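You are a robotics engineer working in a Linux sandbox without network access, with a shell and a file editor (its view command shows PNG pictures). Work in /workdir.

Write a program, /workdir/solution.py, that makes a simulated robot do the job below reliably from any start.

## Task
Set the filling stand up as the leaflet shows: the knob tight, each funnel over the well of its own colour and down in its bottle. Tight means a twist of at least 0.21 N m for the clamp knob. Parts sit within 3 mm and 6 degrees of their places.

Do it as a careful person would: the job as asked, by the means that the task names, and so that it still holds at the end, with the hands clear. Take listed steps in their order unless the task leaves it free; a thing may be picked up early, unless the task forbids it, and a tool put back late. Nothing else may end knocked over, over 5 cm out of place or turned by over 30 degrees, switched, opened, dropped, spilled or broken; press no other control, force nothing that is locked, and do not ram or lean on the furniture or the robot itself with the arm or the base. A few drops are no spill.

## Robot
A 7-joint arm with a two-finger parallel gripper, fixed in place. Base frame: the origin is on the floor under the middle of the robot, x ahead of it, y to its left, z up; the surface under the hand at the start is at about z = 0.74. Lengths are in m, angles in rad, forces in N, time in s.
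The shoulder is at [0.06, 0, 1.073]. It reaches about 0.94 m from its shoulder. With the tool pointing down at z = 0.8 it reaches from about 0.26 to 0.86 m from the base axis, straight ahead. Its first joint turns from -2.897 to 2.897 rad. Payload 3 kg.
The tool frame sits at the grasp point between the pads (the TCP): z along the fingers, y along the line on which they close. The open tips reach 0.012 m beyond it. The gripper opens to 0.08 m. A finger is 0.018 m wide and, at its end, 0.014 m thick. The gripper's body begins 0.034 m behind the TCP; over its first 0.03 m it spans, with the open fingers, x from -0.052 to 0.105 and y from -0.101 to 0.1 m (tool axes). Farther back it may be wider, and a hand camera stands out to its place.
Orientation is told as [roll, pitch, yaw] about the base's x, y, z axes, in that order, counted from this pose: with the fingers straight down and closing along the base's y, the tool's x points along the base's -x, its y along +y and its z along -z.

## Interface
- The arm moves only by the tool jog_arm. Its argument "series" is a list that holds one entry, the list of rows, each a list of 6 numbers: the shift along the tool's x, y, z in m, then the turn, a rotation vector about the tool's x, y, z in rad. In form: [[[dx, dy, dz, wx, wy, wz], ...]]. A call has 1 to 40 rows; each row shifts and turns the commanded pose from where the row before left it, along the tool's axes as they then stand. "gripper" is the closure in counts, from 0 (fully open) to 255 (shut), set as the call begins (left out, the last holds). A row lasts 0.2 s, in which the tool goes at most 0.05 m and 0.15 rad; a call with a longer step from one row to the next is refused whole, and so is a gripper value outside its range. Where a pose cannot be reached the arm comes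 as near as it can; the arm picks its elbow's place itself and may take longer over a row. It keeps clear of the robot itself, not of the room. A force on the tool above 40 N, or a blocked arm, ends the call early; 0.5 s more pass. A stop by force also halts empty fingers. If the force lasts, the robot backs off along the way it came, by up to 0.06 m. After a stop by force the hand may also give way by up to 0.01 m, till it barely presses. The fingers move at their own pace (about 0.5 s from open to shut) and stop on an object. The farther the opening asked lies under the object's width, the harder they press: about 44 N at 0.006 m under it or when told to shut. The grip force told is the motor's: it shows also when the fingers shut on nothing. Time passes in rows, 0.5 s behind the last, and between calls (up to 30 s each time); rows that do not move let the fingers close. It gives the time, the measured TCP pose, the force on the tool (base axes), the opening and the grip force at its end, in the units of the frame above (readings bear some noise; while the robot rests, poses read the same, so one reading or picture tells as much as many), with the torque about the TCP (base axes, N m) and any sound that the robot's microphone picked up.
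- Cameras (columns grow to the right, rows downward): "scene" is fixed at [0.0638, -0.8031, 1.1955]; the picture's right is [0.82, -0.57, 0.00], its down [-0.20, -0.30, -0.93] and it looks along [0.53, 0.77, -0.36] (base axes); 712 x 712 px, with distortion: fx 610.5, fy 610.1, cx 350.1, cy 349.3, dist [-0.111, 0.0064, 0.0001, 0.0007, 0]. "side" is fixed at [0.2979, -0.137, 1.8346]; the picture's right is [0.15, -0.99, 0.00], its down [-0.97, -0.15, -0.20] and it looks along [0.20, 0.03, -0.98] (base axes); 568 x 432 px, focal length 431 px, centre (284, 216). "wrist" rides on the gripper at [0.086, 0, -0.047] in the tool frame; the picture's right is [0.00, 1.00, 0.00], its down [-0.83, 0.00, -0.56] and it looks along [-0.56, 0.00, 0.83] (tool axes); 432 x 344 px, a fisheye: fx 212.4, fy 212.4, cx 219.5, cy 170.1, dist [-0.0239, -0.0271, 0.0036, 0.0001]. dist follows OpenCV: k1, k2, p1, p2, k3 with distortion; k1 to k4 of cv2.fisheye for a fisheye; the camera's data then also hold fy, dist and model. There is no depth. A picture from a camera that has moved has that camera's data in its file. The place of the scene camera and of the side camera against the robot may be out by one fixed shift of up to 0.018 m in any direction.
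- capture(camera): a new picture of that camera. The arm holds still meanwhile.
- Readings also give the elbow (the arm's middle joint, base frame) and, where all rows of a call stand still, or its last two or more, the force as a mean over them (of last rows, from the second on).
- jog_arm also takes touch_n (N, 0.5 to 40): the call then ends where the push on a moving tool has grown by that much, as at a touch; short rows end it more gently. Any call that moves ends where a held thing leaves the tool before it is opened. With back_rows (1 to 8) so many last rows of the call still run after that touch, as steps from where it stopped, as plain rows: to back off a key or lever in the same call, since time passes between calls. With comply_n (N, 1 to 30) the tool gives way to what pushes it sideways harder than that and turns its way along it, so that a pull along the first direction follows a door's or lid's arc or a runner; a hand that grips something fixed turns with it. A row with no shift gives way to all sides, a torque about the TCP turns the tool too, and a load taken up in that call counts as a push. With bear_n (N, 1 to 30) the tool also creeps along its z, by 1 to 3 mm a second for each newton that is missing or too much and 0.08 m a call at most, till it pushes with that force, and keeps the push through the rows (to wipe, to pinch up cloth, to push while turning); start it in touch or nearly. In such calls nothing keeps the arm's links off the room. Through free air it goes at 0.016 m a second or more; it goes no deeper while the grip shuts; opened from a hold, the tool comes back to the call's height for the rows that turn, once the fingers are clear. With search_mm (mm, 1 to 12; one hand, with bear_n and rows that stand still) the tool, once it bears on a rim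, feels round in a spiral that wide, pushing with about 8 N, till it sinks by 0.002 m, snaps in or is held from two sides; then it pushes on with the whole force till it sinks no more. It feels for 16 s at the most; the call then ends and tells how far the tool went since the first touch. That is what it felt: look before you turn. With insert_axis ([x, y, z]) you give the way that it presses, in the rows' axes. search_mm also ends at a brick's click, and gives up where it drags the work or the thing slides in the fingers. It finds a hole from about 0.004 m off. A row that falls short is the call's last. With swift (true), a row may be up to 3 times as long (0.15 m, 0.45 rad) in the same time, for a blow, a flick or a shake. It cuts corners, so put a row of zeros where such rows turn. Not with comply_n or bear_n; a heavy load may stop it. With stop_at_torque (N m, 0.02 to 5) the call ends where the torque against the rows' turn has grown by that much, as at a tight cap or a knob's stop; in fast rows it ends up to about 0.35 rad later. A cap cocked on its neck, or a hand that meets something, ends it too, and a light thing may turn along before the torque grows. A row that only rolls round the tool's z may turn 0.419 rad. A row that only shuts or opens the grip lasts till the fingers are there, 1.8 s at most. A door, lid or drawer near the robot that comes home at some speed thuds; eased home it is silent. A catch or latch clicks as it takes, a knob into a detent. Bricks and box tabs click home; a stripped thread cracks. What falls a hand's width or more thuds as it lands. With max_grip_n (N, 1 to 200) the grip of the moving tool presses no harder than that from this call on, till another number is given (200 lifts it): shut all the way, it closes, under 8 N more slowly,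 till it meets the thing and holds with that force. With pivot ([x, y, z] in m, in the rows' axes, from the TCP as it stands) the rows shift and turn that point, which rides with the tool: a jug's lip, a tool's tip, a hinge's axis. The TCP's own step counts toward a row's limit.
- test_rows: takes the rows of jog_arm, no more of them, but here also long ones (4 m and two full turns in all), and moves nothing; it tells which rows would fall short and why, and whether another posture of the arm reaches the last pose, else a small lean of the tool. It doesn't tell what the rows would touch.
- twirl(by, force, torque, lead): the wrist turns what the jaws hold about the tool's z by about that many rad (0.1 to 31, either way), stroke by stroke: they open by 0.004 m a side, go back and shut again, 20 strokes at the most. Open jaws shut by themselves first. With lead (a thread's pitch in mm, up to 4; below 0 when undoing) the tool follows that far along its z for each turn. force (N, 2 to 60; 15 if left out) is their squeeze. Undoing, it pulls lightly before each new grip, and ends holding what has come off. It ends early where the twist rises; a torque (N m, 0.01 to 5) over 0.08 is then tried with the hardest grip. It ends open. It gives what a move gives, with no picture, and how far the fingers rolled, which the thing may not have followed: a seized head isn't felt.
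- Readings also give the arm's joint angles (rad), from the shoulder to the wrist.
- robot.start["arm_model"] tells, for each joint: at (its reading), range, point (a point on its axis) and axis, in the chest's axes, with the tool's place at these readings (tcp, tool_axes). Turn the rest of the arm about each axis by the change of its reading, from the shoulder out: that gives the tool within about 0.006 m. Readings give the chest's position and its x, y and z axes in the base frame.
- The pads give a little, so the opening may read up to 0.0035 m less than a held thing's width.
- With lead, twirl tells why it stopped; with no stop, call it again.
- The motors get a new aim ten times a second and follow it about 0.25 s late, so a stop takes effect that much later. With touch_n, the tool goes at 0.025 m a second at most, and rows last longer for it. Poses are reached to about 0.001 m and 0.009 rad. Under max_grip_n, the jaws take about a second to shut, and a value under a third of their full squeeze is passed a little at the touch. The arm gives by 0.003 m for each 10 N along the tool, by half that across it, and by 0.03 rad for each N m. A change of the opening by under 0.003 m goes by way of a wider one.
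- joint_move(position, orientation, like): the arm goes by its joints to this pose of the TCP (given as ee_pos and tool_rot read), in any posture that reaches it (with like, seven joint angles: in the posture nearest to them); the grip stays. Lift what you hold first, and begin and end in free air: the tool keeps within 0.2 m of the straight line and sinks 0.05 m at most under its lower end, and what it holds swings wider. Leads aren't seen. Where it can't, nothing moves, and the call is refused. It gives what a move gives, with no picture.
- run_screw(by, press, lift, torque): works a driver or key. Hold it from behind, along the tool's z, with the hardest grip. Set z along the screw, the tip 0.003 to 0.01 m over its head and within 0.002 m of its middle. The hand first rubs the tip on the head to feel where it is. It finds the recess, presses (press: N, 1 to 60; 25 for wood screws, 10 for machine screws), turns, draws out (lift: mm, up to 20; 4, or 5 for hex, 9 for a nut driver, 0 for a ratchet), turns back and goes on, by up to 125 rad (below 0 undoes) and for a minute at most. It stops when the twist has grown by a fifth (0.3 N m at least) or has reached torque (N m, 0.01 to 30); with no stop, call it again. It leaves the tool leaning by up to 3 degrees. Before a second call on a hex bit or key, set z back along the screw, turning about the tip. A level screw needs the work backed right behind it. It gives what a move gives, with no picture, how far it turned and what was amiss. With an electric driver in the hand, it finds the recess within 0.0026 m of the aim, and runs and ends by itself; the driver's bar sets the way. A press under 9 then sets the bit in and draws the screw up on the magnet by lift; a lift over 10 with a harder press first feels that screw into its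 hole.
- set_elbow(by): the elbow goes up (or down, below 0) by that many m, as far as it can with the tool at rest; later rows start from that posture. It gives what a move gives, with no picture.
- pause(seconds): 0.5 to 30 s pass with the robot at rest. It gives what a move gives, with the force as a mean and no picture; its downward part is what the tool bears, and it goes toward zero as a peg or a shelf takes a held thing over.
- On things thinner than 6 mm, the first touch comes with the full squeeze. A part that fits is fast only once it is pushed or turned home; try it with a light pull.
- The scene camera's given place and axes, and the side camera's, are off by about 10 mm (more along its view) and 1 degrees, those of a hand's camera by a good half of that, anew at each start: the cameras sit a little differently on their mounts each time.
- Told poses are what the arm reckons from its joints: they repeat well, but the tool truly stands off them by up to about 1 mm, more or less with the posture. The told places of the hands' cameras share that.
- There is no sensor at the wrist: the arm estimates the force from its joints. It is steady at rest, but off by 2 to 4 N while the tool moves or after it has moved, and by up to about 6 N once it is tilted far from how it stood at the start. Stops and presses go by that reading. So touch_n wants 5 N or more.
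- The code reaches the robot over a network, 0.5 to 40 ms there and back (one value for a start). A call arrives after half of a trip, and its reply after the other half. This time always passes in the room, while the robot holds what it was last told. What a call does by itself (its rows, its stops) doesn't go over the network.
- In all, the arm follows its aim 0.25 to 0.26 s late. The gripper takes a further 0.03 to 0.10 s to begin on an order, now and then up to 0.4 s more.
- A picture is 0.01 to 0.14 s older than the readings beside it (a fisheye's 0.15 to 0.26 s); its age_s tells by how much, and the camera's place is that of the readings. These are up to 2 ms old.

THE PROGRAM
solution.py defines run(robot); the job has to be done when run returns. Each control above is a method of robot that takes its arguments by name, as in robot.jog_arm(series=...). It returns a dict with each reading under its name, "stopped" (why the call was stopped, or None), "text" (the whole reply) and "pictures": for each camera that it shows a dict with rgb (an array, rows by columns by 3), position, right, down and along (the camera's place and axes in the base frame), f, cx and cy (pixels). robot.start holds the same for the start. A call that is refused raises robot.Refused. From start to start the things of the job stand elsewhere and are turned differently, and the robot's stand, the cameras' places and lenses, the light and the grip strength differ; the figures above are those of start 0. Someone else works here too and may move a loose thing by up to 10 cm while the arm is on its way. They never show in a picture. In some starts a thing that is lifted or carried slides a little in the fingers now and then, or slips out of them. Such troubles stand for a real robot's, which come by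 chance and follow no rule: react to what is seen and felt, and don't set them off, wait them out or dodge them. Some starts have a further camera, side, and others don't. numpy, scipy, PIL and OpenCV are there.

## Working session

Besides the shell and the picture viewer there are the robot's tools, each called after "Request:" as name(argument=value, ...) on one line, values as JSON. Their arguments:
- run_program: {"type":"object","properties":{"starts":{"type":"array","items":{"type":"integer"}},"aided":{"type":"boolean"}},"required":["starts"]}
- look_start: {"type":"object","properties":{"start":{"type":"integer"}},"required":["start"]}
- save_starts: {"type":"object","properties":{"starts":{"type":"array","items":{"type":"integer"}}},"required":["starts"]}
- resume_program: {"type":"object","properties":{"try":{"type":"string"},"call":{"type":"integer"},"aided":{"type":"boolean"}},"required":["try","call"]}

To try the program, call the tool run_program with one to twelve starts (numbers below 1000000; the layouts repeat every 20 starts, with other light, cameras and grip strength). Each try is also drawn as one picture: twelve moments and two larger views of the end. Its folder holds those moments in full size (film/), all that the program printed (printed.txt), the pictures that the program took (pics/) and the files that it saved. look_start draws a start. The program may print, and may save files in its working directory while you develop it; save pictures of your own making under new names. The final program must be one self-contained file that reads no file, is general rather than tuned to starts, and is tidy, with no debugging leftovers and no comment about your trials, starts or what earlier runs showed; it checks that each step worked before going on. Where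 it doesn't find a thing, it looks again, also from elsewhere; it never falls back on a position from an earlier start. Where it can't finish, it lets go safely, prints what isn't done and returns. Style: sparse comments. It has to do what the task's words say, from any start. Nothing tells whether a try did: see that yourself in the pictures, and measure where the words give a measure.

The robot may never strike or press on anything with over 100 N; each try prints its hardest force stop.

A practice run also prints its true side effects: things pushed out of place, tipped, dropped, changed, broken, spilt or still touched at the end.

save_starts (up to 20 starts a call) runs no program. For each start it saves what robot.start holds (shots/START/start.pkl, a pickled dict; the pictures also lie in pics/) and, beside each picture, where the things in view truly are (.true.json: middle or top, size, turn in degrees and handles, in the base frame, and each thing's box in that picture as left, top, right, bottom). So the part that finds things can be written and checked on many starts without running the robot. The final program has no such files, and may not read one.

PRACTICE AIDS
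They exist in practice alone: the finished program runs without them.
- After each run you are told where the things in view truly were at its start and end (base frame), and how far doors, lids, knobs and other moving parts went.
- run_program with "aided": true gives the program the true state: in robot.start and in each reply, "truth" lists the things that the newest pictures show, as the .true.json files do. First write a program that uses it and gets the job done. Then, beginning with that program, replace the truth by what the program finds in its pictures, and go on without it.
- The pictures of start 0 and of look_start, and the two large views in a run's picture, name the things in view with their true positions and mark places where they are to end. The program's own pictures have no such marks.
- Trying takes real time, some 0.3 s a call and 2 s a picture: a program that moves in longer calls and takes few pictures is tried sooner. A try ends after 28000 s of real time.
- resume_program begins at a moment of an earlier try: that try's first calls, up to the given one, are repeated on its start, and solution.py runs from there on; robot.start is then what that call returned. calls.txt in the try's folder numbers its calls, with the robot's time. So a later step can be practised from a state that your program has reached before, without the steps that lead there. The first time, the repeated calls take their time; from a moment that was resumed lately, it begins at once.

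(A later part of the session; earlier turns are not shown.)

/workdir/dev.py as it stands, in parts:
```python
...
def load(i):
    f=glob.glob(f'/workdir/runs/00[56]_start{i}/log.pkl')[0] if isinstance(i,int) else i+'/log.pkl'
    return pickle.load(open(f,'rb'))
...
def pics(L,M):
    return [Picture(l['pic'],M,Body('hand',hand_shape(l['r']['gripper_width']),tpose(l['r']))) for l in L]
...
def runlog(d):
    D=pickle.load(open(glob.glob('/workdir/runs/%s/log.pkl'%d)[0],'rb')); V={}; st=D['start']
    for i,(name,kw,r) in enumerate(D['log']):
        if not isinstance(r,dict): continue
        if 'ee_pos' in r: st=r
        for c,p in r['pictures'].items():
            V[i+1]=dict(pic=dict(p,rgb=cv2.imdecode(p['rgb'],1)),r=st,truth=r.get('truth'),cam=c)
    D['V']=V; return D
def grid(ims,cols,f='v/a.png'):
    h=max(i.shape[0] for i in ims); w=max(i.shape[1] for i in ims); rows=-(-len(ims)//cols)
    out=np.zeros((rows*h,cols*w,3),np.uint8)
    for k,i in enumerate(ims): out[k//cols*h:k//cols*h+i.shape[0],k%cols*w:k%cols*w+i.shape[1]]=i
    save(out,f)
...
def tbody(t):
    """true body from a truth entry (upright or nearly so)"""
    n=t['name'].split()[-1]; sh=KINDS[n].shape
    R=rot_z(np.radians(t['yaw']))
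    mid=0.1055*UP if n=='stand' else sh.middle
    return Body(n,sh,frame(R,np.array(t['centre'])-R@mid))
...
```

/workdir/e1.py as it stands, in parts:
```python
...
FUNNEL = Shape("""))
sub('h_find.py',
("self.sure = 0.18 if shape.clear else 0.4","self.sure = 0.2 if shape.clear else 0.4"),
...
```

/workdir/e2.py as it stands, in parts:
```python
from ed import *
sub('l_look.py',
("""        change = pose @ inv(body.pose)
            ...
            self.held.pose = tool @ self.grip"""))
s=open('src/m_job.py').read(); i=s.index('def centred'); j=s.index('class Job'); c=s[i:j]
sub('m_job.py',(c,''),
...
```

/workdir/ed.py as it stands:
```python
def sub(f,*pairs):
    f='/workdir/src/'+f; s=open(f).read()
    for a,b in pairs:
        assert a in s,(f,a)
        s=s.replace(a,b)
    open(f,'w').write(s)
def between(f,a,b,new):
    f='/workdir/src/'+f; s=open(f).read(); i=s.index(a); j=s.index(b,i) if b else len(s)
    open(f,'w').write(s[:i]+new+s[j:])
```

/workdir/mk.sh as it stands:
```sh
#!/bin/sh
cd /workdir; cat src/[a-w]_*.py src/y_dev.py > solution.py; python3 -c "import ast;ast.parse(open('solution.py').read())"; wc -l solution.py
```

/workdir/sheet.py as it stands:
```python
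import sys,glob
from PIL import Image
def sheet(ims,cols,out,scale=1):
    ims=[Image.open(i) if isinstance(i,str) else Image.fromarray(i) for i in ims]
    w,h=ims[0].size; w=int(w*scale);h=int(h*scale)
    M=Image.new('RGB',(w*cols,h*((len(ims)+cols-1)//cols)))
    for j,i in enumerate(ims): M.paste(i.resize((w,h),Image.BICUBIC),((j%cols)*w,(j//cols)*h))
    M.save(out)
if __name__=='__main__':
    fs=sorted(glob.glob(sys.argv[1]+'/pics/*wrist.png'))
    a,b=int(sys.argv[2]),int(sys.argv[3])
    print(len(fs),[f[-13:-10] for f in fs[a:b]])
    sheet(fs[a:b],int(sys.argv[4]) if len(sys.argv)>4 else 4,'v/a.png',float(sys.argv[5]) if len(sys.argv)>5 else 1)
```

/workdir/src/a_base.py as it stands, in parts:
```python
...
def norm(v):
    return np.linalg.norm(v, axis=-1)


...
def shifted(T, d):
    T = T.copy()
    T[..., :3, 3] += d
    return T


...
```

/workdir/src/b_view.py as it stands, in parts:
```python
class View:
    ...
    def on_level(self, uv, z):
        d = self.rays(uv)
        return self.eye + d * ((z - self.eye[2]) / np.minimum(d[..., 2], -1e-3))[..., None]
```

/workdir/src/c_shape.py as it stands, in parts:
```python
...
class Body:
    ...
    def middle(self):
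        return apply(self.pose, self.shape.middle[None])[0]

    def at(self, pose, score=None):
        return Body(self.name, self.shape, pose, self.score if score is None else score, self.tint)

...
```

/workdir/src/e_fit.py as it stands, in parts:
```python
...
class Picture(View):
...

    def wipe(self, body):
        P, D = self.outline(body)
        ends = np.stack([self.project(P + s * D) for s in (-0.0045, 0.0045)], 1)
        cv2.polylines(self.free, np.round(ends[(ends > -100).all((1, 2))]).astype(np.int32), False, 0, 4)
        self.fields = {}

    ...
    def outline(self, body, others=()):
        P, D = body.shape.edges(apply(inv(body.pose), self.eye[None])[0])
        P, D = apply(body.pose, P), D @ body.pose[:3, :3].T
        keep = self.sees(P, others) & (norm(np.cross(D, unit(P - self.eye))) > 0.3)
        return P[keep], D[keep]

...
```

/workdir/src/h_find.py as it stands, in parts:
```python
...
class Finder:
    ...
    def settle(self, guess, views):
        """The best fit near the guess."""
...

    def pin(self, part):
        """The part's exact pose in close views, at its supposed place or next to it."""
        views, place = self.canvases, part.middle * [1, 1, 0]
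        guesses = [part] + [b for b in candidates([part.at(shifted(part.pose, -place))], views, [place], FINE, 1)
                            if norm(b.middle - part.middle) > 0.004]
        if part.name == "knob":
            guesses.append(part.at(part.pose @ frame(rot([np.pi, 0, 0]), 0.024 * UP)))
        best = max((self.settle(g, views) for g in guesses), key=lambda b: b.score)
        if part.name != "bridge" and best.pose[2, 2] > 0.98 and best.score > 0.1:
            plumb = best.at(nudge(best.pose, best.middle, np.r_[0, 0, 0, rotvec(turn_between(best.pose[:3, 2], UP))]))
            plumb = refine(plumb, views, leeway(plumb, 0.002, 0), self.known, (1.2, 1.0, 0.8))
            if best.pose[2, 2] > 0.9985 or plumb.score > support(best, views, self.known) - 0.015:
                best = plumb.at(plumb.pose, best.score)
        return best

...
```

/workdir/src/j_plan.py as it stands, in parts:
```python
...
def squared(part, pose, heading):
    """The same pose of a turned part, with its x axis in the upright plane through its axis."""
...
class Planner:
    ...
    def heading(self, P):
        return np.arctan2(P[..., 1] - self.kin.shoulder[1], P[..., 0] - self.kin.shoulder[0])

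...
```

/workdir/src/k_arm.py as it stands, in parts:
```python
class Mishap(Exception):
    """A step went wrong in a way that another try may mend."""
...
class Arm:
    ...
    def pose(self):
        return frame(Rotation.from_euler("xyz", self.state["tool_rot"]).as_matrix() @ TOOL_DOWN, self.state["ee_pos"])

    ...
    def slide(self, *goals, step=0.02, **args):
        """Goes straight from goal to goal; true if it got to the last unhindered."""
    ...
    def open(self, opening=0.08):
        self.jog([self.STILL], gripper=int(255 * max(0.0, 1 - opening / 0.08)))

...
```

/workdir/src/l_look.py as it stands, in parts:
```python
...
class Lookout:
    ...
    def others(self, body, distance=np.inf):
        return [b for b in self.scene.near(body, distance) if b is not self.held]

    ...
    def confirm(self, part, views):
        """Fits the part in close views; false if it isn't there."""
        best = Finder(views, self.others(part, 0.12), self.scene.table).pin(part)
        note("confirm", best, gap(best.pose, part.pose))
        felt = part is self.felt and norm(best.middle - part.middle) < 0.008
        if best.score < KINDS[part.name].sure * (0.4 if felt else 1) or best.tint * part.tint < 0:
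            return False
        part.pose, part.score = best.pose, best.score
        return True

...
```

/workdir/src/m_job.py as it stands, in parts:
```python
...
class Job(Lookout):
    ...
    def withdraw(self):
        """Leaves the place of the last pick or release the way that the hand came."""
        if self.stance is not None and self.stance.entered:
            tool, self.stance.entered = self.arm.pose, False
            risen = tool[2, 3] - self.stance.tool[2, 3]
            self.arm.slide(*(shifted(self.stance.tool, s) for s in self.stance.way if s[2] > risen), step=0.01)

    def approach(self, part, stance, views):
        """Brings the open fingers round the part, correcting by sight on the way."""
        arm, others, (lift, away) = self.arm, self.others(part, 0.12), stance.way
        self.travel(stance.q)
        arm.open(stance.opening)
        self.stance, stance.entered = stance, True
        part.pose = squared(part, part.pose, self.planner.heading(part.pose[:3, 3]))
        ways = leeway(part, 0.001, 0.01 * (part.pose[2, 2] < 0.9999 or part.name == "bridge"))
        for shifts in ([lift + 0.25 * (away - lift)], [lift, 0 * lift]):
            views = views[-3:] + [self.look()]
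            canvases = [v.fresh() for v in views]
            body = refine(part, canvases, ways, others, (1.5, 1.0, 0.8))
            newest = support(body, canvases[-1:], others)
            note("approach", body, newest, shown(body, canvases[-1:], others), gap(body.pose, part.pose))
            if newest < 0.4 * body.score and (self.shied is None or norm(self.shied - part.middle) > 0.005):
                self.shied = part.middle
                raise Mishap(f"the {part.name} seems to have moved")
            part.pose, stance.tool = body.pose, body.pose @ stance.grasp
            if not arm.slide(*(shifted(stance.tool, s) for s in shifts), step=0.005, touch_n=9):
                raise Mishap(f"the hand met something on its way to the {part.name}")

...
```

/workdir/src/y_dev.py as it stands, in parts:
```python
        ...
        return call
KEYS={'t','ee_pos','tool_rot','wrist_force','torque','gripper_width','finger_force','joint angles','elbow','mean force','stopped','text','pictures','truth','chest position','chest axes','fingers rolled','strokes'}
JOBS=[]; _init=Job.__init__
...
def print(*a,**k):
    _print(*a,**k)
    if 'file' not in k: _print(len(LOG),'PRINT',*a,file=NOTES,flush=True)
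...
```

```bash
cd /workdir; export OMP_NUM_THREADS=1 OPENBLAS_NUM_THREADS=1; sed -i "s/'fingers rolled','strokes'}/'fingers rolled','strokes','stops so far'}/" src/y_dev.py; cat > calls.py <<'E'
from dev import *
D=pickle.load(open(glob.glob('runs/%s/log.pkl'%sys.argv[1])[0],'rb'))
for i in range(int(sys.argv[2]),int(sys.argv[3])+1):
    n,kw,r=D['log'][i-1]
    k={a:(len(b[0]) if a=='series' else b) for a,b in kw.items() if a not in('like','position','orientation')}
    if isinstance(r,str): print(i,n,k,'REFUSED',r[:200]); continue
    print(i,n,k,r.get('ee_pos'),r.get('tool_rot'),'F',r.get('wrist_force'),r.get('gripper_width'),(r.get('stopped') or '')[:90],r.get('heard',''))
E
python3 calls.py 015_start9 70 83; cat > t34.py <<'E'
from dev import *
d='015_start9'; D=runlog(d); V=D['V']; M=D['mount']
print(sorted(V)[17:30])
grid([cv2.resize(V[k]['pic']['rgb'],None,fx=1.3,fy=1.3) for k in (69,76,88,94,100,103) if k in V],3)
E
python3 t34.py; grep -v "at grasp\|survey\|pool funnel\|mount\|KEYS\|stand stand" runs/015_start9/notes.txt | cut -c1-190 | sed -n 10,50p
```

```text
70 joint_move {} [0.6675, 0.3811, 0.9598] [0.0, -0.002, -1.049] F [0.1, 0.0, -1.4] 0.0801  
71 joint_move {} [0.7013, 0.3505, 0.9522] [0.053, 0.243, 0.199] F [0.1, 0.1, -1.0] 0.0801  
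72 joint_move {} [0.7035, 0.2906, 0.9521] [0.501, -0.012, 1.459] F [0.5, 0.6, 0.4] 0.0801  
73 joint_move {} [0.703, 0.2906, 0.8834] [0.501, -0.011, 1.459] F [0.7, -0.5, 0.6] 0.0801  
74 jog_arm {'series': 1, 'gripper': 102} [0.7029, 0.2906, 0.8829] [0.501, -0.011, 1.459] F [1.3, 0.0, -0.3] 0.0479  
75 pause {'seconds': 0.5} [0.703, 0.2906, 0.8829] [0.501, -0.011, 1.459] F [1.3, -0.1, -0.4] 0.0479  
76 capture {'camera': 'wrist'} None None F None None  
77 jog_arm {'series': 40, 'touch_n': 9} [0.7019, 0.2908, 0.8686] [-0.4, -0.012, 1.627] F [0.2, -1.6, -0.1] 0.0479 stopped in row 13: the force on the tool changed by as much as was asked; the commanded po 
78 jog_arm {'series': 1, 'gripper': 102} [0.7018, 0.2913, 0.8688] [-0.401, -0.012, 1.627] F [-0.3, -1.3, -0.2] 0.0479  
79 jog_arm {'series': 28} [0.7028, 0.2893, 0.8869] [-0.705, -0.002, 1.66] F [5.8, 0.3, 0.9] 0.0479 stopped in row 6: the force on the tool passed its limit at 66 N (the readings are from af 
80 joint_move {} [0.7027, 0.2884, 0.9575] [-0.708, 0.002, 1.656] F [0.1, -0.5, -0.1] 0.0479  
81 joint_move {} [0.6551, 0.3422, 0.8933] [-0.171, -0.004, 1.017] F [-0.6, -0.4, -0.6] 0.0479  
82 pause {'seconds': 0.5} [0.6555, 0.3421, 0.8937] [-0.173, -0.005, 1.017] F [-0.4, -0.3, 0.1] 0.0479  
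83 capture {'camera': 'wrist'} None None F None None  
[60, 65, 69, 76, 83, 88, 94, 100, 103, 108, 113, 118, 125]
118 confirm bottle 0.38 err[0.6, -1.0, 0.6] t89.8/90; (2.5mm 9.9deg)
118 plan 2.754 0.063 4.842 [5.12, -0.02, 140.51]
125 approach bottle 0.39 err[0.7, -1.0, 0.6] t89.8/90; 0.4088 0.7651 (0.1mm 0.1deg)
128 approach bottle 0.39 err[0.7, -0.9, 0.4] t90.0/90; 0.3855 0.7303 (0.2mm 0.2deg)
130 width 0.0241
134 held bottle 0.00 err[0.3, -0.3, 1.7] t89.5/89; 0.1965 bottle 0.40 err[0.8, 1.0, 0.7] t88.5/89; [1.42, 0.59, -0.24] (2.8mm 1.0deg)
141 held bottle 0.00 err[-0.4, -1.3, -0.4] t0.1/0; 0.3524 bottle 0.38 err[0.3, 0.1, 3.0] t0.7/0; [-3.3, -0.04, 2.61] (3.4mm 0.8deg)
160 held bottle 0.00 err[-0.4, -1.0, -0.8] t0.0/0; 0.3608 bottle 0.35 err[0.1, -0.0, -0.7] t0.2/0; [-0.03, -0.07, 0.89] (1.4mm 0.2deg)
163 held bottle 0.00 err[-0.9, -0.8, -0.5] t0.0/0; 0.2969 bottle 0.35 err[-0.3, 0.3, 1.1] t0.0/0; [-1.54, -0.08, 1.35] (2.1mm 0.0deg)
164 over bottle 0.38 err[-1.2, 0.0, -4.2] t0.0/0; [-0.01, 0.06, 22.57]
165 down -0.0002336 [0.4, 1.8, 1.3] stopped in row 14: the force on the tool changed by as much as was ask
179 confirm bottle 0.16 err[0.9, -0.5, 2.3] t0.0/0; (3.3mm 0.0deg)
179 sits bottle [-0.67, 1.2, 3.36] 2.259e-06
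189 confirm bottle 0.27 err[-0.1, -0.5, -0.2] t0.0/0; (2.0mm 0.6deg)
189 plan 4.47e-09 0.063 0 [0.0, 0.0, 141.5]
194 approach bottle 0.24 err[0.2, -0.5, -0.1] t0.0/0; 0.2455 0.9074 (0.3mm 0.0deg)
197 approach bottle 0.27 err[0.5, -0.4, -0.1] t0.0/0; 0.3491 0.9571 (0.3mm 0.0deg)
199 width 0.0245
203 held bottle 0.00 err[0.2, -0.1, 0.6] t0.7/1; 0.2803 bottle 0.35 err[2.1, 0.2, -5.6] t0.4/1; [-2.13, 0.24, 6.18] (6.4mm 0.3deg)
206 held bottle 0.00 err[0.6, -0.2, -0.2] t0.0/0; 0.1782 bottle 0.27 err[0.3, 0.9, -1.6] t0.7/0; [1.74, 0.64, 1.39] (1.5mm 0.7deg)
209 held bottle 0.00 err[0.1, -0.5, 0.2] t0.0/0; 0.1145 bottle 0.28 err[-0.3, 1.0, 0.6] t0.6/0; [1.94, 0.88, -0.42] (1.1mm 0.6deg)
210 over bottle 0.27 err[-0.5, -0.2, -3.5] t0.1/0; [0.07, -0.01, 22.74]
211 down 0.00184 [-0.8, -1.1, 0.4] stopped in row 14: the force on the tool changed by as much as was ask
223 confirm bottle 0.15 err[0.1, 0.7, 2.3] t0.0/0; (3.7mm 0.0deg)
223 sits bottle [-0.67, 1.01, 3.38] 3.622e-06
234 confirm bridge 0.84 err[0.7, 0.3, -0.2] t0.0/0 y0.1; (1.0mm 0.1deg)
234 plan 0.000321 0.069 0 [0.0, 0.0, 5.0]
238 approach bridge 0.89 err[0.7, 0.4, -0.3] t0.0/0 y0.1; 0.8898 0.9828 (0.2mm 0.0deg)
241 approach bridge 0.89 err[0.6, 0.7, -0.4] t0.0/0 y0.0; 0.8895 0.9869 (0.2mm 0.1deg)
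243 width 0.0518
247 held bridge 0.00 err[0.8, 0.6, 0.0] t0.0/0 y-0.3; 0.7435 bridge 0.75 err[1.1, 0.8, -0.3] t0.3/0 y-0.3; [-0.15, -0.27, 0.27] (0.4mm 0.3deg)
252 held bridge 0.00 err[0.2, 0.4, -0.7] t0.2/0 y-0.8; 0.6481 bridge 0.67 err[0.7, 0.3, -1.0] t0.3/0 y-0.8; [0.2, -0.48, 0.29] (0.6mm 0.3deg)
255 held bridge 0.00 err[0.3, 0.3, 0.1] t0.3/0 y-0.2; 0.665 bridge 0.68 err[0.7, 0.5, -0.3] t0.6/0 y-0.2; [-0.13, -0.4, 0.39] (0.6mm 0.3deg)
256 over bridge 0.84 err[0.4, 0.8, -2.9] t0.3/0 y-0.6; [0.35, -0.25, 29.08]
257 down -0.0002161 [-0.2, -0.3, -0.1] stopped in row 19: the force on the tool changed by as much as was ask
271 confirm bridge 0.71 err[0.6, -0.6, -0.3] t0.0/0 y-0.4; (0.9mm 0.2deg)
271 sits bridge [0.17, 0.46, -0.3] 2.7e-06
282 confirm knob 0.74 err[0.8, 0.3, -0.5] t0.0/0; (1.8mm 3.8deg)
282 plan 0.02966 0.0515 0 [0.0, 0.0, 16.4]
288 approach knob 0.75 err[0.7, 0.3, -0.6] t0.0/0; 0.7206 0.9901 (0.2mm 0.0deg)
291 approach knob 0.79 err[0.6, 0.4, -0.8] t0.0/0; 0.789 0.9901 (0.2mm 0.0deg)
```

View /workdir/v/a.png

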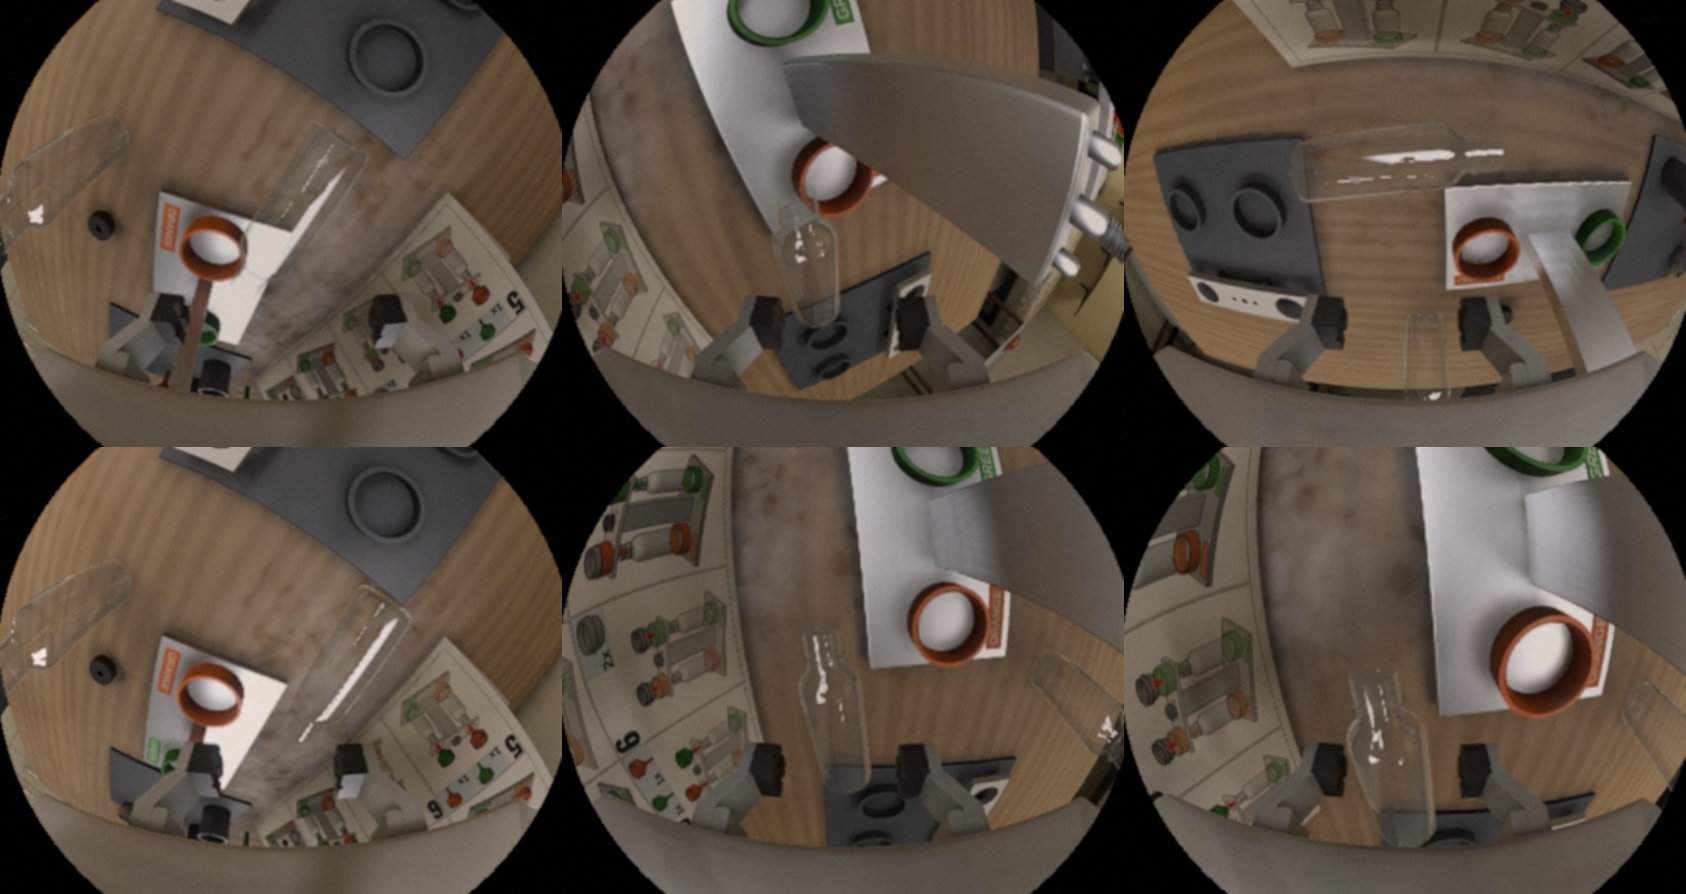

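```bash
cd /workdir; export OMP_NUM_THREADS=1 OPENBLAS_NUM_THREADS=1; cat > e3.py <<'E'
from ed import *
sub('e_fit.py',("""    def wipe(self, body):
        P, D = self.outline(body)""","""    def wipe(self, body, others=()):
        P, D = self.outline(body, others)"""))
sub('h_find.py',
("""        views, place = self.canvases, part.middle * [1, 1, 0]
""","""        views, place = self.canvases, part.middle * [1, 1, 0]
        self.known += others
        for v in views:
            for body in others:
                v.wipe(body, [part] + others)
"""),
("def pin(self, part):","def pin(self, part, others):"),
("""        best = max((self.settle(g, views) for g in guesses), key=lambda b: b.score)
""","""        best = max((self.settle(g, views) for g in guesses), key=lambda b: b.score)
        if norm(best.middle - part.middle) > 0.004:
            best = max(best, self.settle(best, views), key=lambda b: b.score)
"""),
("v.wipe(body, [part] + others)","v.wipe(body, [part])"),
)
sub('l_look.py',("Finder(views, self.others(part, 0.12), self.scene.table).pin(part)","Finder(views, table=self.scene.table).pin(part, self.others(part, 0.12))"))
sub('m_job.py',("        part.pose = squared(part, part.pose, self.planner.heading(part.pose[:3, 3]))\n",""),
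("""            tool, self.stance.entered = self.arm.pose, False
            risen = tool[2, 3] - self.stance.tool[2, 3]
            self.arm.slide(*(shifted(self.stance.tool, s) for s in self.stance.way if s[2] > risen), step=0.01)
""","""            risen, self.stance.entered = self.arm.pose[2, 3] - self.stance.tool[2, 3], False
            stops = [shifted(self.stance.tool, s) for s in self.stance.way if s[2] > risen]
            if stops and not self.arm.slide(*stops, step=0.005, touch_n=20):
                raise Mishap("the hand caught on something on its way out")
"""))
E
python3 e3.py; cat > t35.py <<'E'
from dev import *
import re
for s in (5,6,0,9):
    d='015_start%d'%s; D=runlog(d); V=D['V']; M=D['mount']; ks=sorted(V)
    for line in open('runs/%s/notes.txt'%d):
        m=re.match(r'(\d+) confirm (\w+) (\S+)',line)
        if not m: continue
        k=int(m[1]); i=ks.index(k); vs=pics([V[j] for j in ks[i-2:i+1]],M)
        T={}
        for j in ks[i-2:i+1]:
            for t in V[j]['truth']: T[t['name'],tuple(t['centre'])]=t
        B=[tbody(t) for t in T.values() if t['name'].split()[-1] in ('stand','bridge','bottle','knob') and t['tilt']<3]
        st=[b for b in B if b.name=='stand']
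        if not st: continue
        on=[b for b in B if b.name!='stand' and norm(b.middle[:2]-st[0].middle[:2])<0.075]
        c=[b for b in on if b.name==m[2]]
        if not c: continue
        aim=vs[0].on_level(vs[0].c,c[0].middle[2]); p=min(c,key=lambda b:norm(b.middle-aim))
        if norm(p.middle-aim)>0.03: continue
        g=p.at(shifted(p.pose,[0.001,-0.001,0.001]))
        b=Finder(vs).pin(g,st+[b for b in on if b is not p])
        print(s,k,m[2],m[3],'-> %.2f'%b.score,np.round((b.middle-p.middle)*1000,1),'%.1f'%np.degrees(np.arccos(b.pose[2,2].clip(-1,1))))
E
python3 t35.py
```

```text
5 106 bottle 0.17 -> 0.24 [-0.5  0.2  2.7] 0.0
5 152 bottle 0.17 -> 0.28 [-0.2  0.7  1.9] 0.0
5 197 bridge 0.68 -> 0.72 [-0.1  0.9  0.1] 0.0
5 245 knob 0.11 -> 0.72 [-0.5  0.8  0.3] 0.0
6 103 bottle 0.15 -> 0.20 [-0.6 -0.5  1.4] 0.0
6 151 bottle 0.13 -> 0.14 [-1.4 -0.2 -0.1] 0.0
6 200 bridge 0.67 -> 0.72 [-0.   0.3 -0.3] 0.0
6 247 knob 0.07 -> 0.71 [-0.3  0.4 -0.4] 0.0
0 102 bottle 0.18 -> 0.27 [ 1.3 -0.   1.5] 0.0
0 147 bottle 0.18 -> 0.22 [0.3 0.2 0.4] 0.0
0 193 bridge 0.67 -> 0.74 [ 0.9 -0.2  0.4] 0.0
0 249 knob 0.12 -> 0.74 [1.  0.2 0.6] 0.0
9 179 bottle 0.16 -> 0.28 [ 0.8 -0.5  2.3] 0.0
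9 223 bottle 0.15 -> 0.18 [0.5 0.3 1.1] 0.0
9 271 bridge 0.71 -> 0.76 [ 0.6 -0.5 -0.2] 0.0
9 320 knob 0.16 -> 0.74 [ 0.2 -0.4 -0.5] 0.0
```

```bash
cd /workdir; ./mk.sh
```

```text
1988 solution.py
```

Request:
run_program(starts=[5,6,0,9], aided=true)

```text
start 5: the program ran to its end; ended at 1107 s after 563 calls; force stops 0; side effects: none; picture: runs/016_start5/film.png
truly, at the start (base frame, m): filling stand middle [0.541, -0.012, 0.845], turned -15.0 degrees; funnel bridge middle [0.567, 0.254, 0.765], turned -98.0 degrees; open bottle middle [0.725, 0.066, 0.817], turned -170.0 degrees; filling funnel middle [0.836, -0.398, 0.78], turned 5.0 degrees; strainer cup middle [0.629, -0.513, 0.756], turned -6.0 degrees; open bottle middle [0.803, 0.314, 0.817], turned 122.0 degrees; filling funnel middle [0.607, -0.254, 0.788], turned 175.0 degrees; strainer cup middle [0.469, -0.167, 0.756], turned 74.0 degrees; clamp knob middle [0.584, -0.393, 0.757], turned 176.0 degrees; parts board middle [0.641, 0.243, 0.751], turned -98.0 degrees
truly, at the end (base frame, m): filling stand middle [0.54, -0.012, 0.845], turned -15.0 degrees; funnel bridge middle [0.541, -0.012, 0.932], turned 164.0 degrees; open bottle middle [0.607, -0.029, 0.83], turned 167.0 degrees; filling funnel middle [0.475, 0.007, 0.923], turned -137.0 degrees; strainer cup middle [0.475, 0.006, 0.961], turned -95.0 degrees; open bottle middle [0.474, 0.007, 0.83], turned -147.0 degrees; filling funnel middle [0.606, -0.03, 0.923], turned -128.0 degrees; strainer cup middle [0.605, -0.03, 0.961], turned 81.0 degrees; clamp knob middle [0.54, -0.012, 0.946], turned 166.0 degrees; parts board middle [0.641, 0.243, 0.751], turned -98.0 degrees
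Trying again: the bottle doesn't go in
cpu 64 calls 563 t 1107

start 6: the program ran to its end; ended at 1142 s after 661 calls; force stops 0; side effects: none; picture: runs/016_start6/film.png
truly, at the start (base frame, m): filling stand middle [0.521, -0.205, 0.845], turned -89.0 degrees; funnel bridge middle [0.583, 0.07, 0.765], turned -90.0 degrees; open bottle middle [0.687, -0.189, 0.817], turned -6.0 degrees; filling funnel middle [0.687, -0.498, 0.788], turned -32.0 degrees; strainer cup middle [0.636, -0.34, 0.761], turned 88.0 degrees; open bottle middle [0.427, 0.024, 0.817], turned 22.0 degrees; filling funnel middle [0.721, -0.365, 0.788], turned 98.0 degrees; strainer cup middle [0.497, -0.524, 0.756], turned -24.0 degrees; clamp knob middle [0.387, -0.302, 0.749], turned 43.0 degrees
truly, at the end (base frame, m): filling stand middle [0.521, -0.205, 0.845], turned -89.0 degrees; funnel bridge middle [0.52, -0.206, 0.932], turned -90.0 degrees; open bottle middle [0.522, -0.274, 0.83], turned -37.0 degrees; filling funnel middle [0.521, -0.137, 0.923], turned 39.0 degrees; strainer cup middle [0.521, -0.137, 0.961], turned 102.0 degrees; open bottle middle [0.519, -0.136, 0.83], turned -35.0 degrees; filling funnel middle [0.522, -0.274, 0.923], turned 95.0 degrees; strainer cup middle [0.522, -0.273, 0.961], turned 175.0 degrees; clamp knob middle [0.521, -0.205, 0.946], turned 9.0 degrees; parts board middle [0.658, -0.47, 0.772], turned -90.0 degrees
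Trying again: the knob seems to have moved
cpu 72 calls 661 t 1142

start 0: the program ran to its end; ended at 872 s after 410 calls; force stops 0; side effects: none; picture: runs/016_start0/film.png
truly, at the start (base frame, m): filling stand middle [0.453, -0.059, 0.845], turned -82.0 degrees; funnel bridge middle [0.56, 0.225, 0.765], turned -58.0 degrees; open bottle middle [0.691, 0.324, 0.825], turned 180.0 degrees; filling funnel middle [0.487, -0.265, 0.78], turned -7.0 degrees; strainer cup middle [0.686, -0.211, 0.764], turned -169.0 degrees; open bottle middle [0.599, -0.011, 0.817], turned -26.0 degrees; filling funnel middle [0.425, -0.385, 0.78], turned -104.0 degrees; strainer cup middle [0.675, -0.351, 0.764], turned 74.0 degrees; clamp knob middle [0.833, -0.347, 0.749], turned 130.0 degrees; parts board middle [0.624, 0.265, 0.751], turned -58.0 degrees
truly, at the end (base frame, m): filling stand middle [0.454, -0.058, 0.845], turned -82.0 degrees; funnel bridge middle [0.454, -0.059, 0.932], turned -82.0 degrees; open bottle middle [0.463, -0.126, 0.83], turned 112.0 degrees; filling funnel middle [0.446, 0.01, 0.923], turned -10.0 degrees; strainer cup middle [0.686, -0.211, 0.764], turned -169.0 degrees; open bottle middle [0.447, -0.001, 0.832], turned -67.0 degrees; filling funnel middle [0.463, -0.126, 0.923], turned -111.0 degrees; strainer cup middle [0.675, -0.351, 0.764], turned 74.0 degrees; clamp knob middle [0.454, -0.058, 0.946], turned -15.0 degrees; parts board middle [0.624, 0.265, 0.751], turned -58.0 degrees
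Trying again: joint_move was refused: it found no way there; nothing moved
Trying again: the funnel doesn't go in
Trying again: the funnel can't be placed as it is held
Trying again: the funnel can't be placed as it is held
Trying again: the funnel can't be placed as it is held
Trying again: the funnel can't be placed as it is held
Trying again: the funnel can't be placed as it is held
Trying again: the funnel can't be placed as it is held
Trying again: the funnel can't be placed as it is held
Trying again: the funnel can't be placed as it is held
Trying again: the funnel can't be placed as it is held
Trying again: the funnel can't be placed as it is held
Stopped because the funnel isn't in place. Not done: funnel, cup
cpu 54 calls 410 t 872

start 9: the program ran to its end; ended at 1705 s after 996 calls; force stops 0; side effects: none; picture: runs/016_start9/film.png
truly, at the start (base frame, m): filling stand middle [0.657, 0.227, 0.845], turned -81.0 degrees; funnel bridge middle [0.562, 0.57, 0.765], turned -94.0 degrees; open bottle middle [0.685, 0.361, 0.774], turned -9.0 degrees; filling funnel middle [0.666, -0.072, 0.788], turned 89.0 degrees; strainer cup middle [0.819, -0.166, 0.756], turned 102.0 degrees; open bottle middle [0.509, 0.343, 0.817], turned -131.0 degrees; filling funnel middle [0.825, -0.044, 0.78], turned -142.0 degrees; strainer cup middle [0.593, -0.103, 0.764], turned -88.0 degrees; clamp knob middle [0.522, 0.245, 0.749], turned -146.0 degrees; parts board middle [0.658, -0.02, 0.772], turned -90.0 degrees
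truly, at the end (base frame, m): filling stand middle [0.657, 0.227, 0.845], turned -82.0 degrees; funnel bridge middle [0.657, 0.226, 0.932], turned -82.0 degrees; open bottle middle [0.665, 0.158, 0.83], turned 121.0 degrees; filling funnel middle [0.666, -0.072, 0.788], turned 89.0 degrees; strainer cup middle [0.819, -0.166, 0.756], turned 102.0 degrees; open bottle middle [0.646, 0.295, 0.83], turned -146.0 degrees; filling funnel middle [0.825, -0.044, 0.78], turned -142.0 degrees; strainer cup middle [0.593, -0.103, 0.764], turned -88.0 degrees; clamp knob middle [0.657, 0.227, 0.946], turned 160.0 degrees; leaflet middle [0.904, 0.239, 0.873], turned -91.0 degrees; parts board middle [0.658, -0.02, 0.772], turned -90.0 degrees
Trying again: the knob isn't tight yet
Trying again: the knob isn't tight yet
Trying again: the knob isn't tight yet
Trying again: the knob isn't tight yet
Trying again: the knob isn't tight yet
Trying again: the knob isn't tight yet
Trying again: the knob isn't tight yet
Trying again: the knob isn't tight yet
Trying again: the knob isn't tight yet
Trying again: the knob isn't tight yet
Trying again: the knob isn't tight yet
Stopped because the knob isn't in place. Not done: knob, funnel, cup
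cpu 69 calls 996 t 1705
```

```bash
cd /workdir; cat > nt.sh <<'E'
#!/bin/sh
# nt.sh run from to
awk -v a=${2:-0} -v b=${3:-99999} '$1>=a && $1<=b' runs/$1/notes.txt | grep -v "stand stand 0.[5-9]\|at grasp\|survey\|pool funnel\|mount\| width\|KEYS the tool" | sed 's/stopped in row \([0-9]*\): the force on the tool changed.*/touch \1/; s/err\[/[/g; s/, / /g' | cut -c1-${4:-150}
E
chmod +x nt.sh; ./nt.sh 016_start5 | grep -v approach
```

```text
69 confirm bottle 0.36 [-0.4 0.2 1.6] t0.0/0; (2.1mm 0.1deg)
69 plan 0.1899 0.063 11.77 [-0.44 -0.46 143.74]
83 held bottle 0.00 [-0.1 0.5 1.5] t0.5/1; 0.4023 bottle 0.49 [-1.0 0.4 0.8] t0.3/1; [1.01 0.59 0.59] (1.1mm 0.2deg)
89 held bottle 0.00 [0.6 -0.2 1.4] t0.2/0; 0.3308 bottle 0.36 [-0.3 0.1 -0.2] t0.1/0; [-0.69 0.36 1.78] (1.8mm 0.2deg)
92 held bottle 0.00 [0.8 0.2 1.4] t0.2/0; 0.271 bottle 0.32 [-0.0 0.4 0.6] t0.5/0; [-0.89 0.47 1.04] (1.0mm 0.4deg)
93 over bottle 0.36 [0.4 0.4 -0.6] t0.2/0; [-0.1 0.06 23.11]
94 down 0.002113 [0.3 -1.0 2.1] touch 14
106 confirm bottle 0.27 [-0.5 0.9 3.0] t0.0/0; (3.8mm 0.0deg)
106 sits bottle [-1.67 0.09 3.75] 2.7e-06
117 confirm bottle 0.28 [-0.1 0.2 0.7] t0.0/0; (1.9mm 0.3deg)
117 plan 9.996e-09 0.063 0 [0.0 0.0 141.5]
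131 held bottle 0.00 [0.5 0.5 0.9] t0.7/0; 0.4152 bottle 0.45 [0.2 0.9 0.5] t0.5/0; [-0.78 0.41 0.43] (1.3mm 0.8deg)
134 held bottle 0.00 [-0.1 0.8 0.5] t0.2/1; 0.2836 bottle 0.32 [-0.5 0.4 -0.7] t0.1/1; [0.82 -0.31 1.19] (1.2mm 0.3deg)
137 held bottle 0.00 [0.0 0.3 0.4] t0.5/0; 0.1683 bottle 0.40 [11.1 0.3 -2.5] t1.3/0; [-10.02 -1.55 2.97] (12.5mm 0.8deg)
138 over bottle 0.28 [-0.5 -0.3 -2.8] t0.2/0; [-0.15 0.11 22.99]
139 down 0.01799 [1.2 1.7 -1.7] touch 6
140 search 0.01599 None
141 search 0.01549 None
144 held bottle 0.00 [11.1 0.9 -4.8] t0.1/2; 0.09015 bottle 0.31 [14.7 -1.6 -9.4] t3.5/2; [-7.54 -2.96 4.05] (5.6mm 3.5deg)
145 over bottle 0.28 [11.0 1.6 -3.6] t0.1/2; [-0.41 -0.35 23.23]
146 down 0.01323 [0.3 1.0 0.8] touch 9
147 search 0.01253 None
148 search 0.01273 None
151 held bottle 0.00 [17.5 2.8 -7.7] t0.3/1; 0.03285 bottle 0.18 [2.6 0.9 -2.0] t5.8/1; [7.59 -0.09 -7.44] (23.3mm 5.6deg)
152 over bottle 0.28 [18.6 2.2 -7.5] t0.3/1; [-0.44 0.43 22.46]
153 down 0.01276 [0.2 2.0 0.0] touch 8
154 search 0.01256 None
155 search 0.01256 None
155 PRINT Trying again: the bottle doesn't go in
161 held bottle 0.00 [14.0 -12.3 -7.5] t0.1/2; 0.04969 bottle 0.50 [0.3 0.6 0.7] t2.0/2; [15.88 -0.08 -9.5] (23.1mm 2.1deg)
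163 put down bottle 0.28 [15.0 -13.3 -108.7] t0.2/2; touch 20
176 confirm bottle 0.39 [0.2 -0.6 0.1] t0.0/0; (1.6mm 0.2deg)
176 plan 8.941e-09 0.063 0 [0.0 0.0 141.5]
190 held bottle 0.00 [0.6 -0.5 0.3] t0.0/0; 0.4195 bottle 0.53 [0.2 0.2 -1.9] t0.2/0; [0.69 0.64 2.21] (2.3mm 0.2deg)
195 held bottle 0.00 [-0.1 0.1 -2.2] t0.2/0; 0.3722 bottle 0.43 [-0.9 0.3 -1.0] t0.8/0; [1.5 0.44 -1.29] (1.4mm 0.7deg)
198 held bottle 0.00 [-0.7 0.1 -1.9] t0.3/0; 0.2779 bottle 0.34 [-1.0 0.5 1.7] t0.7/0; [-0.46 0.51 -3.62] (3.7mm 0.5deg)
199 over bottle 0.39 [0.5 -0.7 -4.8] t0.2/0; [0.02 -0.39 23.22]
200 down -0.0007825 [-0.3 1.1 1.5] touch 16
214 confirm bottle 0.30 [-0.4 0.7 2.8] t0.0/0; (4.0mm 0.0deg)
214 sits bottle [-0.0 1.43 3.62] 2.832e-06
225 confirm bridge 0.86 [-0.2 0.1 0.2] t0.0/0 y-0.2; (0.6mm 0.1deg)
225 plan 7.743e-09 0.069 0 [0.0 0.0 5.0]
238 held bridge 0.00 [0.4 1.1 0.9] t0.1/0 y0.1; 0.6446 bridge 0.85 [-0.6 1.5 0.6] t0.0/0 y0.1; [-0.21 0.99 0.22] (1.0mm 0.2deg)
242 held bridge 0.00 [1.4 -0.2 -0.2] t0.0/0 y0.6; 0.6225 bridge 0.79 [1.1 0.7 -0.1] t0.1/0 y0.6; [0.64 0.82 -0.08] (1.0mm 0.1deg)
245 held bridge 0.00 [0.0 0.4 -0.4] t0.1/0 y0.6; 0.7811 bridge 0.82 [0.1 0.9 -0.3] t0.1/0 y0.6; [0.04 0.49 -0.07] (0.5mm 0.0deg)
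246 over bridge 0.86 [0.0 0.3 -4.0] t0.1/0 y0.6; [-0.23 0.04 28.88]
247 down 7.683e-05 [0.0 1.2 1.6] touch 18
260 confirm bridge 0.73 [-0.1 0.7 0.1] t0.0/0 y0.4; (0.5mm 0.1deg)
260 sits bridge [0.16 0.33 -0.07] 2.561e-06
272 confirm knob 0.71 [0.0 0.1 0.1] t0.0/0; (1.2mm 1.2deg)
272 plan 0.0066 0.0515 0 [0.0 0.0 14.2]
285 held knob 0.00 [0.3 0.3 0.5] t0.5/0; 0.6818 knob 0.70 [-0.7 -1.5 1.8] t1.1/0; [2.05 0.32 -1.27] (2.6mm 0.6deg)
289 held knob 0.00 [0.2 0.5 -0.8] t0.3/0; 0.5749 knob 0.60 [0.4 -1.3 0.5] t1.0/0; [1.64 0.38 -1.32] (2.3mm 0.9deg)
292 held knob 0.00 [-0.2 0.2 -0.6] t0.3/0; 0.5943 knob 0.62 [0.1 -1.9 0.9] t1.2/0; [2.03 0.28 -1.5] (2.8mm 1.1deg)
293 over knob 0.71 [-0.7 1.5 -3.7] t0.3/0; [0.03 0.7 11.58]
294 down -0.0001165 [0.3 2.0 1.2] touch 8
307 confirm knob 0.74 [-0.6 0.5 0.4] t0.0/0; (0.5mm 0.0deg)
307 sits knob [-0.1 0.19 -0.51] 2.958e-06
312 twirl None 18.85 0.9565 1.752
313 twirl None 15.53 0.9525 1.587
314 twirl the twist at the wrist rose to the torque asked for 3.892 0.9516 -1.728
320 wind 0.3333 0.04 -1.267
325 wind 0 0.1 -1.122
330 wind 0 0.01 -0.969
335 wind 0.3 0.19 -0.819
340 wind 0.3 0.33 -0.675
345 wind 0.6001 0.4 -0.518
356 confirm knob 0.62 [0.2 0.5 -0.2] t0.0/0; (0.5mm 0.0deg)
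369 confirm funnel 0.78 [-0.1 0.3 0.4] t0.0/0; (0.7mm 0.2deg)
369 plan 1.183e-08 0.096 0 [0.0 0.0 65.5]
382 held funnel 0.00 [-0.2 -0.4 -0.5] t0.2/1; 0.655 funnel 0.75 [-0.1 -4.1 -1.0] t0.8/1; [-4.07 0.7 0.57] (3.2mm 0.9deg)
386 held funnel 0.00 [0.1 -0.3 -0.1] t0.3/0; 0.6364 funnel 0.74 [4.9 -3.8 -2.2] t0.5/0; [-6.23 0.75 2.15] (6.0mm 0.6deg)
389 held funnel 0.00 [0.3 0.1 -0.4] t0.3/1; 0.6719 funnel 0.75 [3.0 -2.3 -1.2] t1.5/1; [-4.29 0.06 0.82] (2.7mm 1.5deg)
390 over funnel 0.78 [0.7 -1.5 -3.6] t0.3/1; [0.31 -0.7 55.92]
391 down -0.001982 [1.8 1.2 0.3] touch 32
403 confirm funnel 0.73 [-0.5 0.8 0.5] t0.0/0; (3.1mm 0.0deg)
403 sits funnel [0.49 0.65 -3.33] 3.307e-06
414 confirm funnel 0.81 [0.3 0.2 0.6] t0.0/0; (0.9mm 0.5deg)
414 plan 0.6892 0.096 30 [0.0 0.0 65.5]
429 held funnel 0.00 [-0.2 0.3 -0.1] t0.4/0; 0.5711 funnel 0.62 [-1.4 0.6 2.4] t2.0/0; [1.01 0.26 -2.29] (3.7mm 2.1deg)
434 held funnel 0.00 [-0.0 0.6 -0.3] t0.1/0; 0.4824 funnel 0.59 [1.1 1.4 2.3] t2.1/0; [1.01 0.47 -2.37] (3.8mm 2.1deg)
437 held funnel 0.00 [1.5 0.8 1.3] t0.0/2; 0.5973 funnel 0.59 [1.2 1.0 1.5] t0.0/2; [0.28 0.25 0.0] (0.4mm 0.0deg)
438 over funnel 0.81 [1.5 0.9 -2.8] t0.0/2; [0.02 0.38 55.46]
439 down 0.006364 [2.0 2.0 0.5] touch 28
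440 search 0.001764 stopped in row 3: it sank and bears again or is held from two sides; 
454 confirm funnel 0.77 [-0.6 0.3 0.1] t0.0/0; (4.1mm 0.0deg)
454 sits funnel [-0.83 1.67 -3.64] 2.832e-06
465 confirm cup 0.83 [0.3 0.1 0.8] t0.0/0; (1.4mm 0.2deg)
465 plan 0.5126 0.064 16.5 [-0.55 1.05 35.7]
478 held cup 0.00 [-0.4 0.6 0.7] t0.0/0; 0.5911 cup 0.62 [-2.6 4.3 -0.2] t0.8/0; [-3.59 0.29 1.95] (4.6mm 0.8deg)
482 held cup 0.00 [-0.1 0.5 0.6] t0.3/0; 0.5745 cup 0.57 [-0.1 0.7 0.6] t0.3/0; [-0.15 -0.03 -0.02] (0.2mm 0.0deg)
485 held cup 0.00 [0.1 0.4 0.9] t0.4/0; 0.5901 cup 0.59 [0.2 0.8 0.5] t0.4/0; [-0.14 -0.25 0.45] (0.6mm 0.1deg)
486 over cup 0.83 [0.7 -0.7 -2.6] t0.2/0; [0.51 -0.42 24.45]
487 down -0.001947 [0.8 1.7 2.1] touch 16
499 confirm cup 0.71 [0.1 0.7 0.7] t0.0/0; (2.3mm 0.0deg)
499 sits cup [-1.06 0.36 -2.21] 3.415e-06
510 confirm cup 0.78 [-0.4 -0.0 1.0] t0.0/0; (1.1mm 1.9deg)
510 plan 0.1247 0.064 0 [0.0 0.0 33.6]
523 held cup 0.00 [-0.2 0.6 0.3] t0.3/0; 0.6569 cup 0.64 [-0.5 0.2 0.7] t0.2/0; [0.24 0.36 -0.37] (0.7mm 0.4deg)
528 held cup 0.00 [-0.2 0.3 0.5] t0.2/0; 0.6652 cup 0.66 [-0.8 0.5 0.6] t0.6/0; [-0.51 0.13 -0.07] (0.8mm 0.5deg)
544 held cup 0.00 [-0.0 0.6 0.4] t0.1/0; 0.6878 cup 0.71 [0.6 1.5 0.3] t0.3/0; [-0.86 0.66 0.13] (1.2mm 0.2deg)
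547 held cup 0.00 [0.8 -0.1 0.5] t0.1/0; 0.6902 cup 0.69 [0.2 -0.1 0.6] t0.3/0; [0.45 0.21 -0.07] (0.7mm 0.3deg)
548 over cup 0.78 [0.7 -0.0 -3.1] t0.1/0; [-0.42 0.42 24.03]
549 down -0.002375 [1.2 1.4 0.3] touch 17
563 confirm cup 0.72 [-0.2 0.4 0.6] t0.0/0; (2.4mm 0.0deg)
563 sits cup [-0.04 -0.02 -2.26] 3.818e-06
563 PRINT cpu 64 calls 563 t 1107
```

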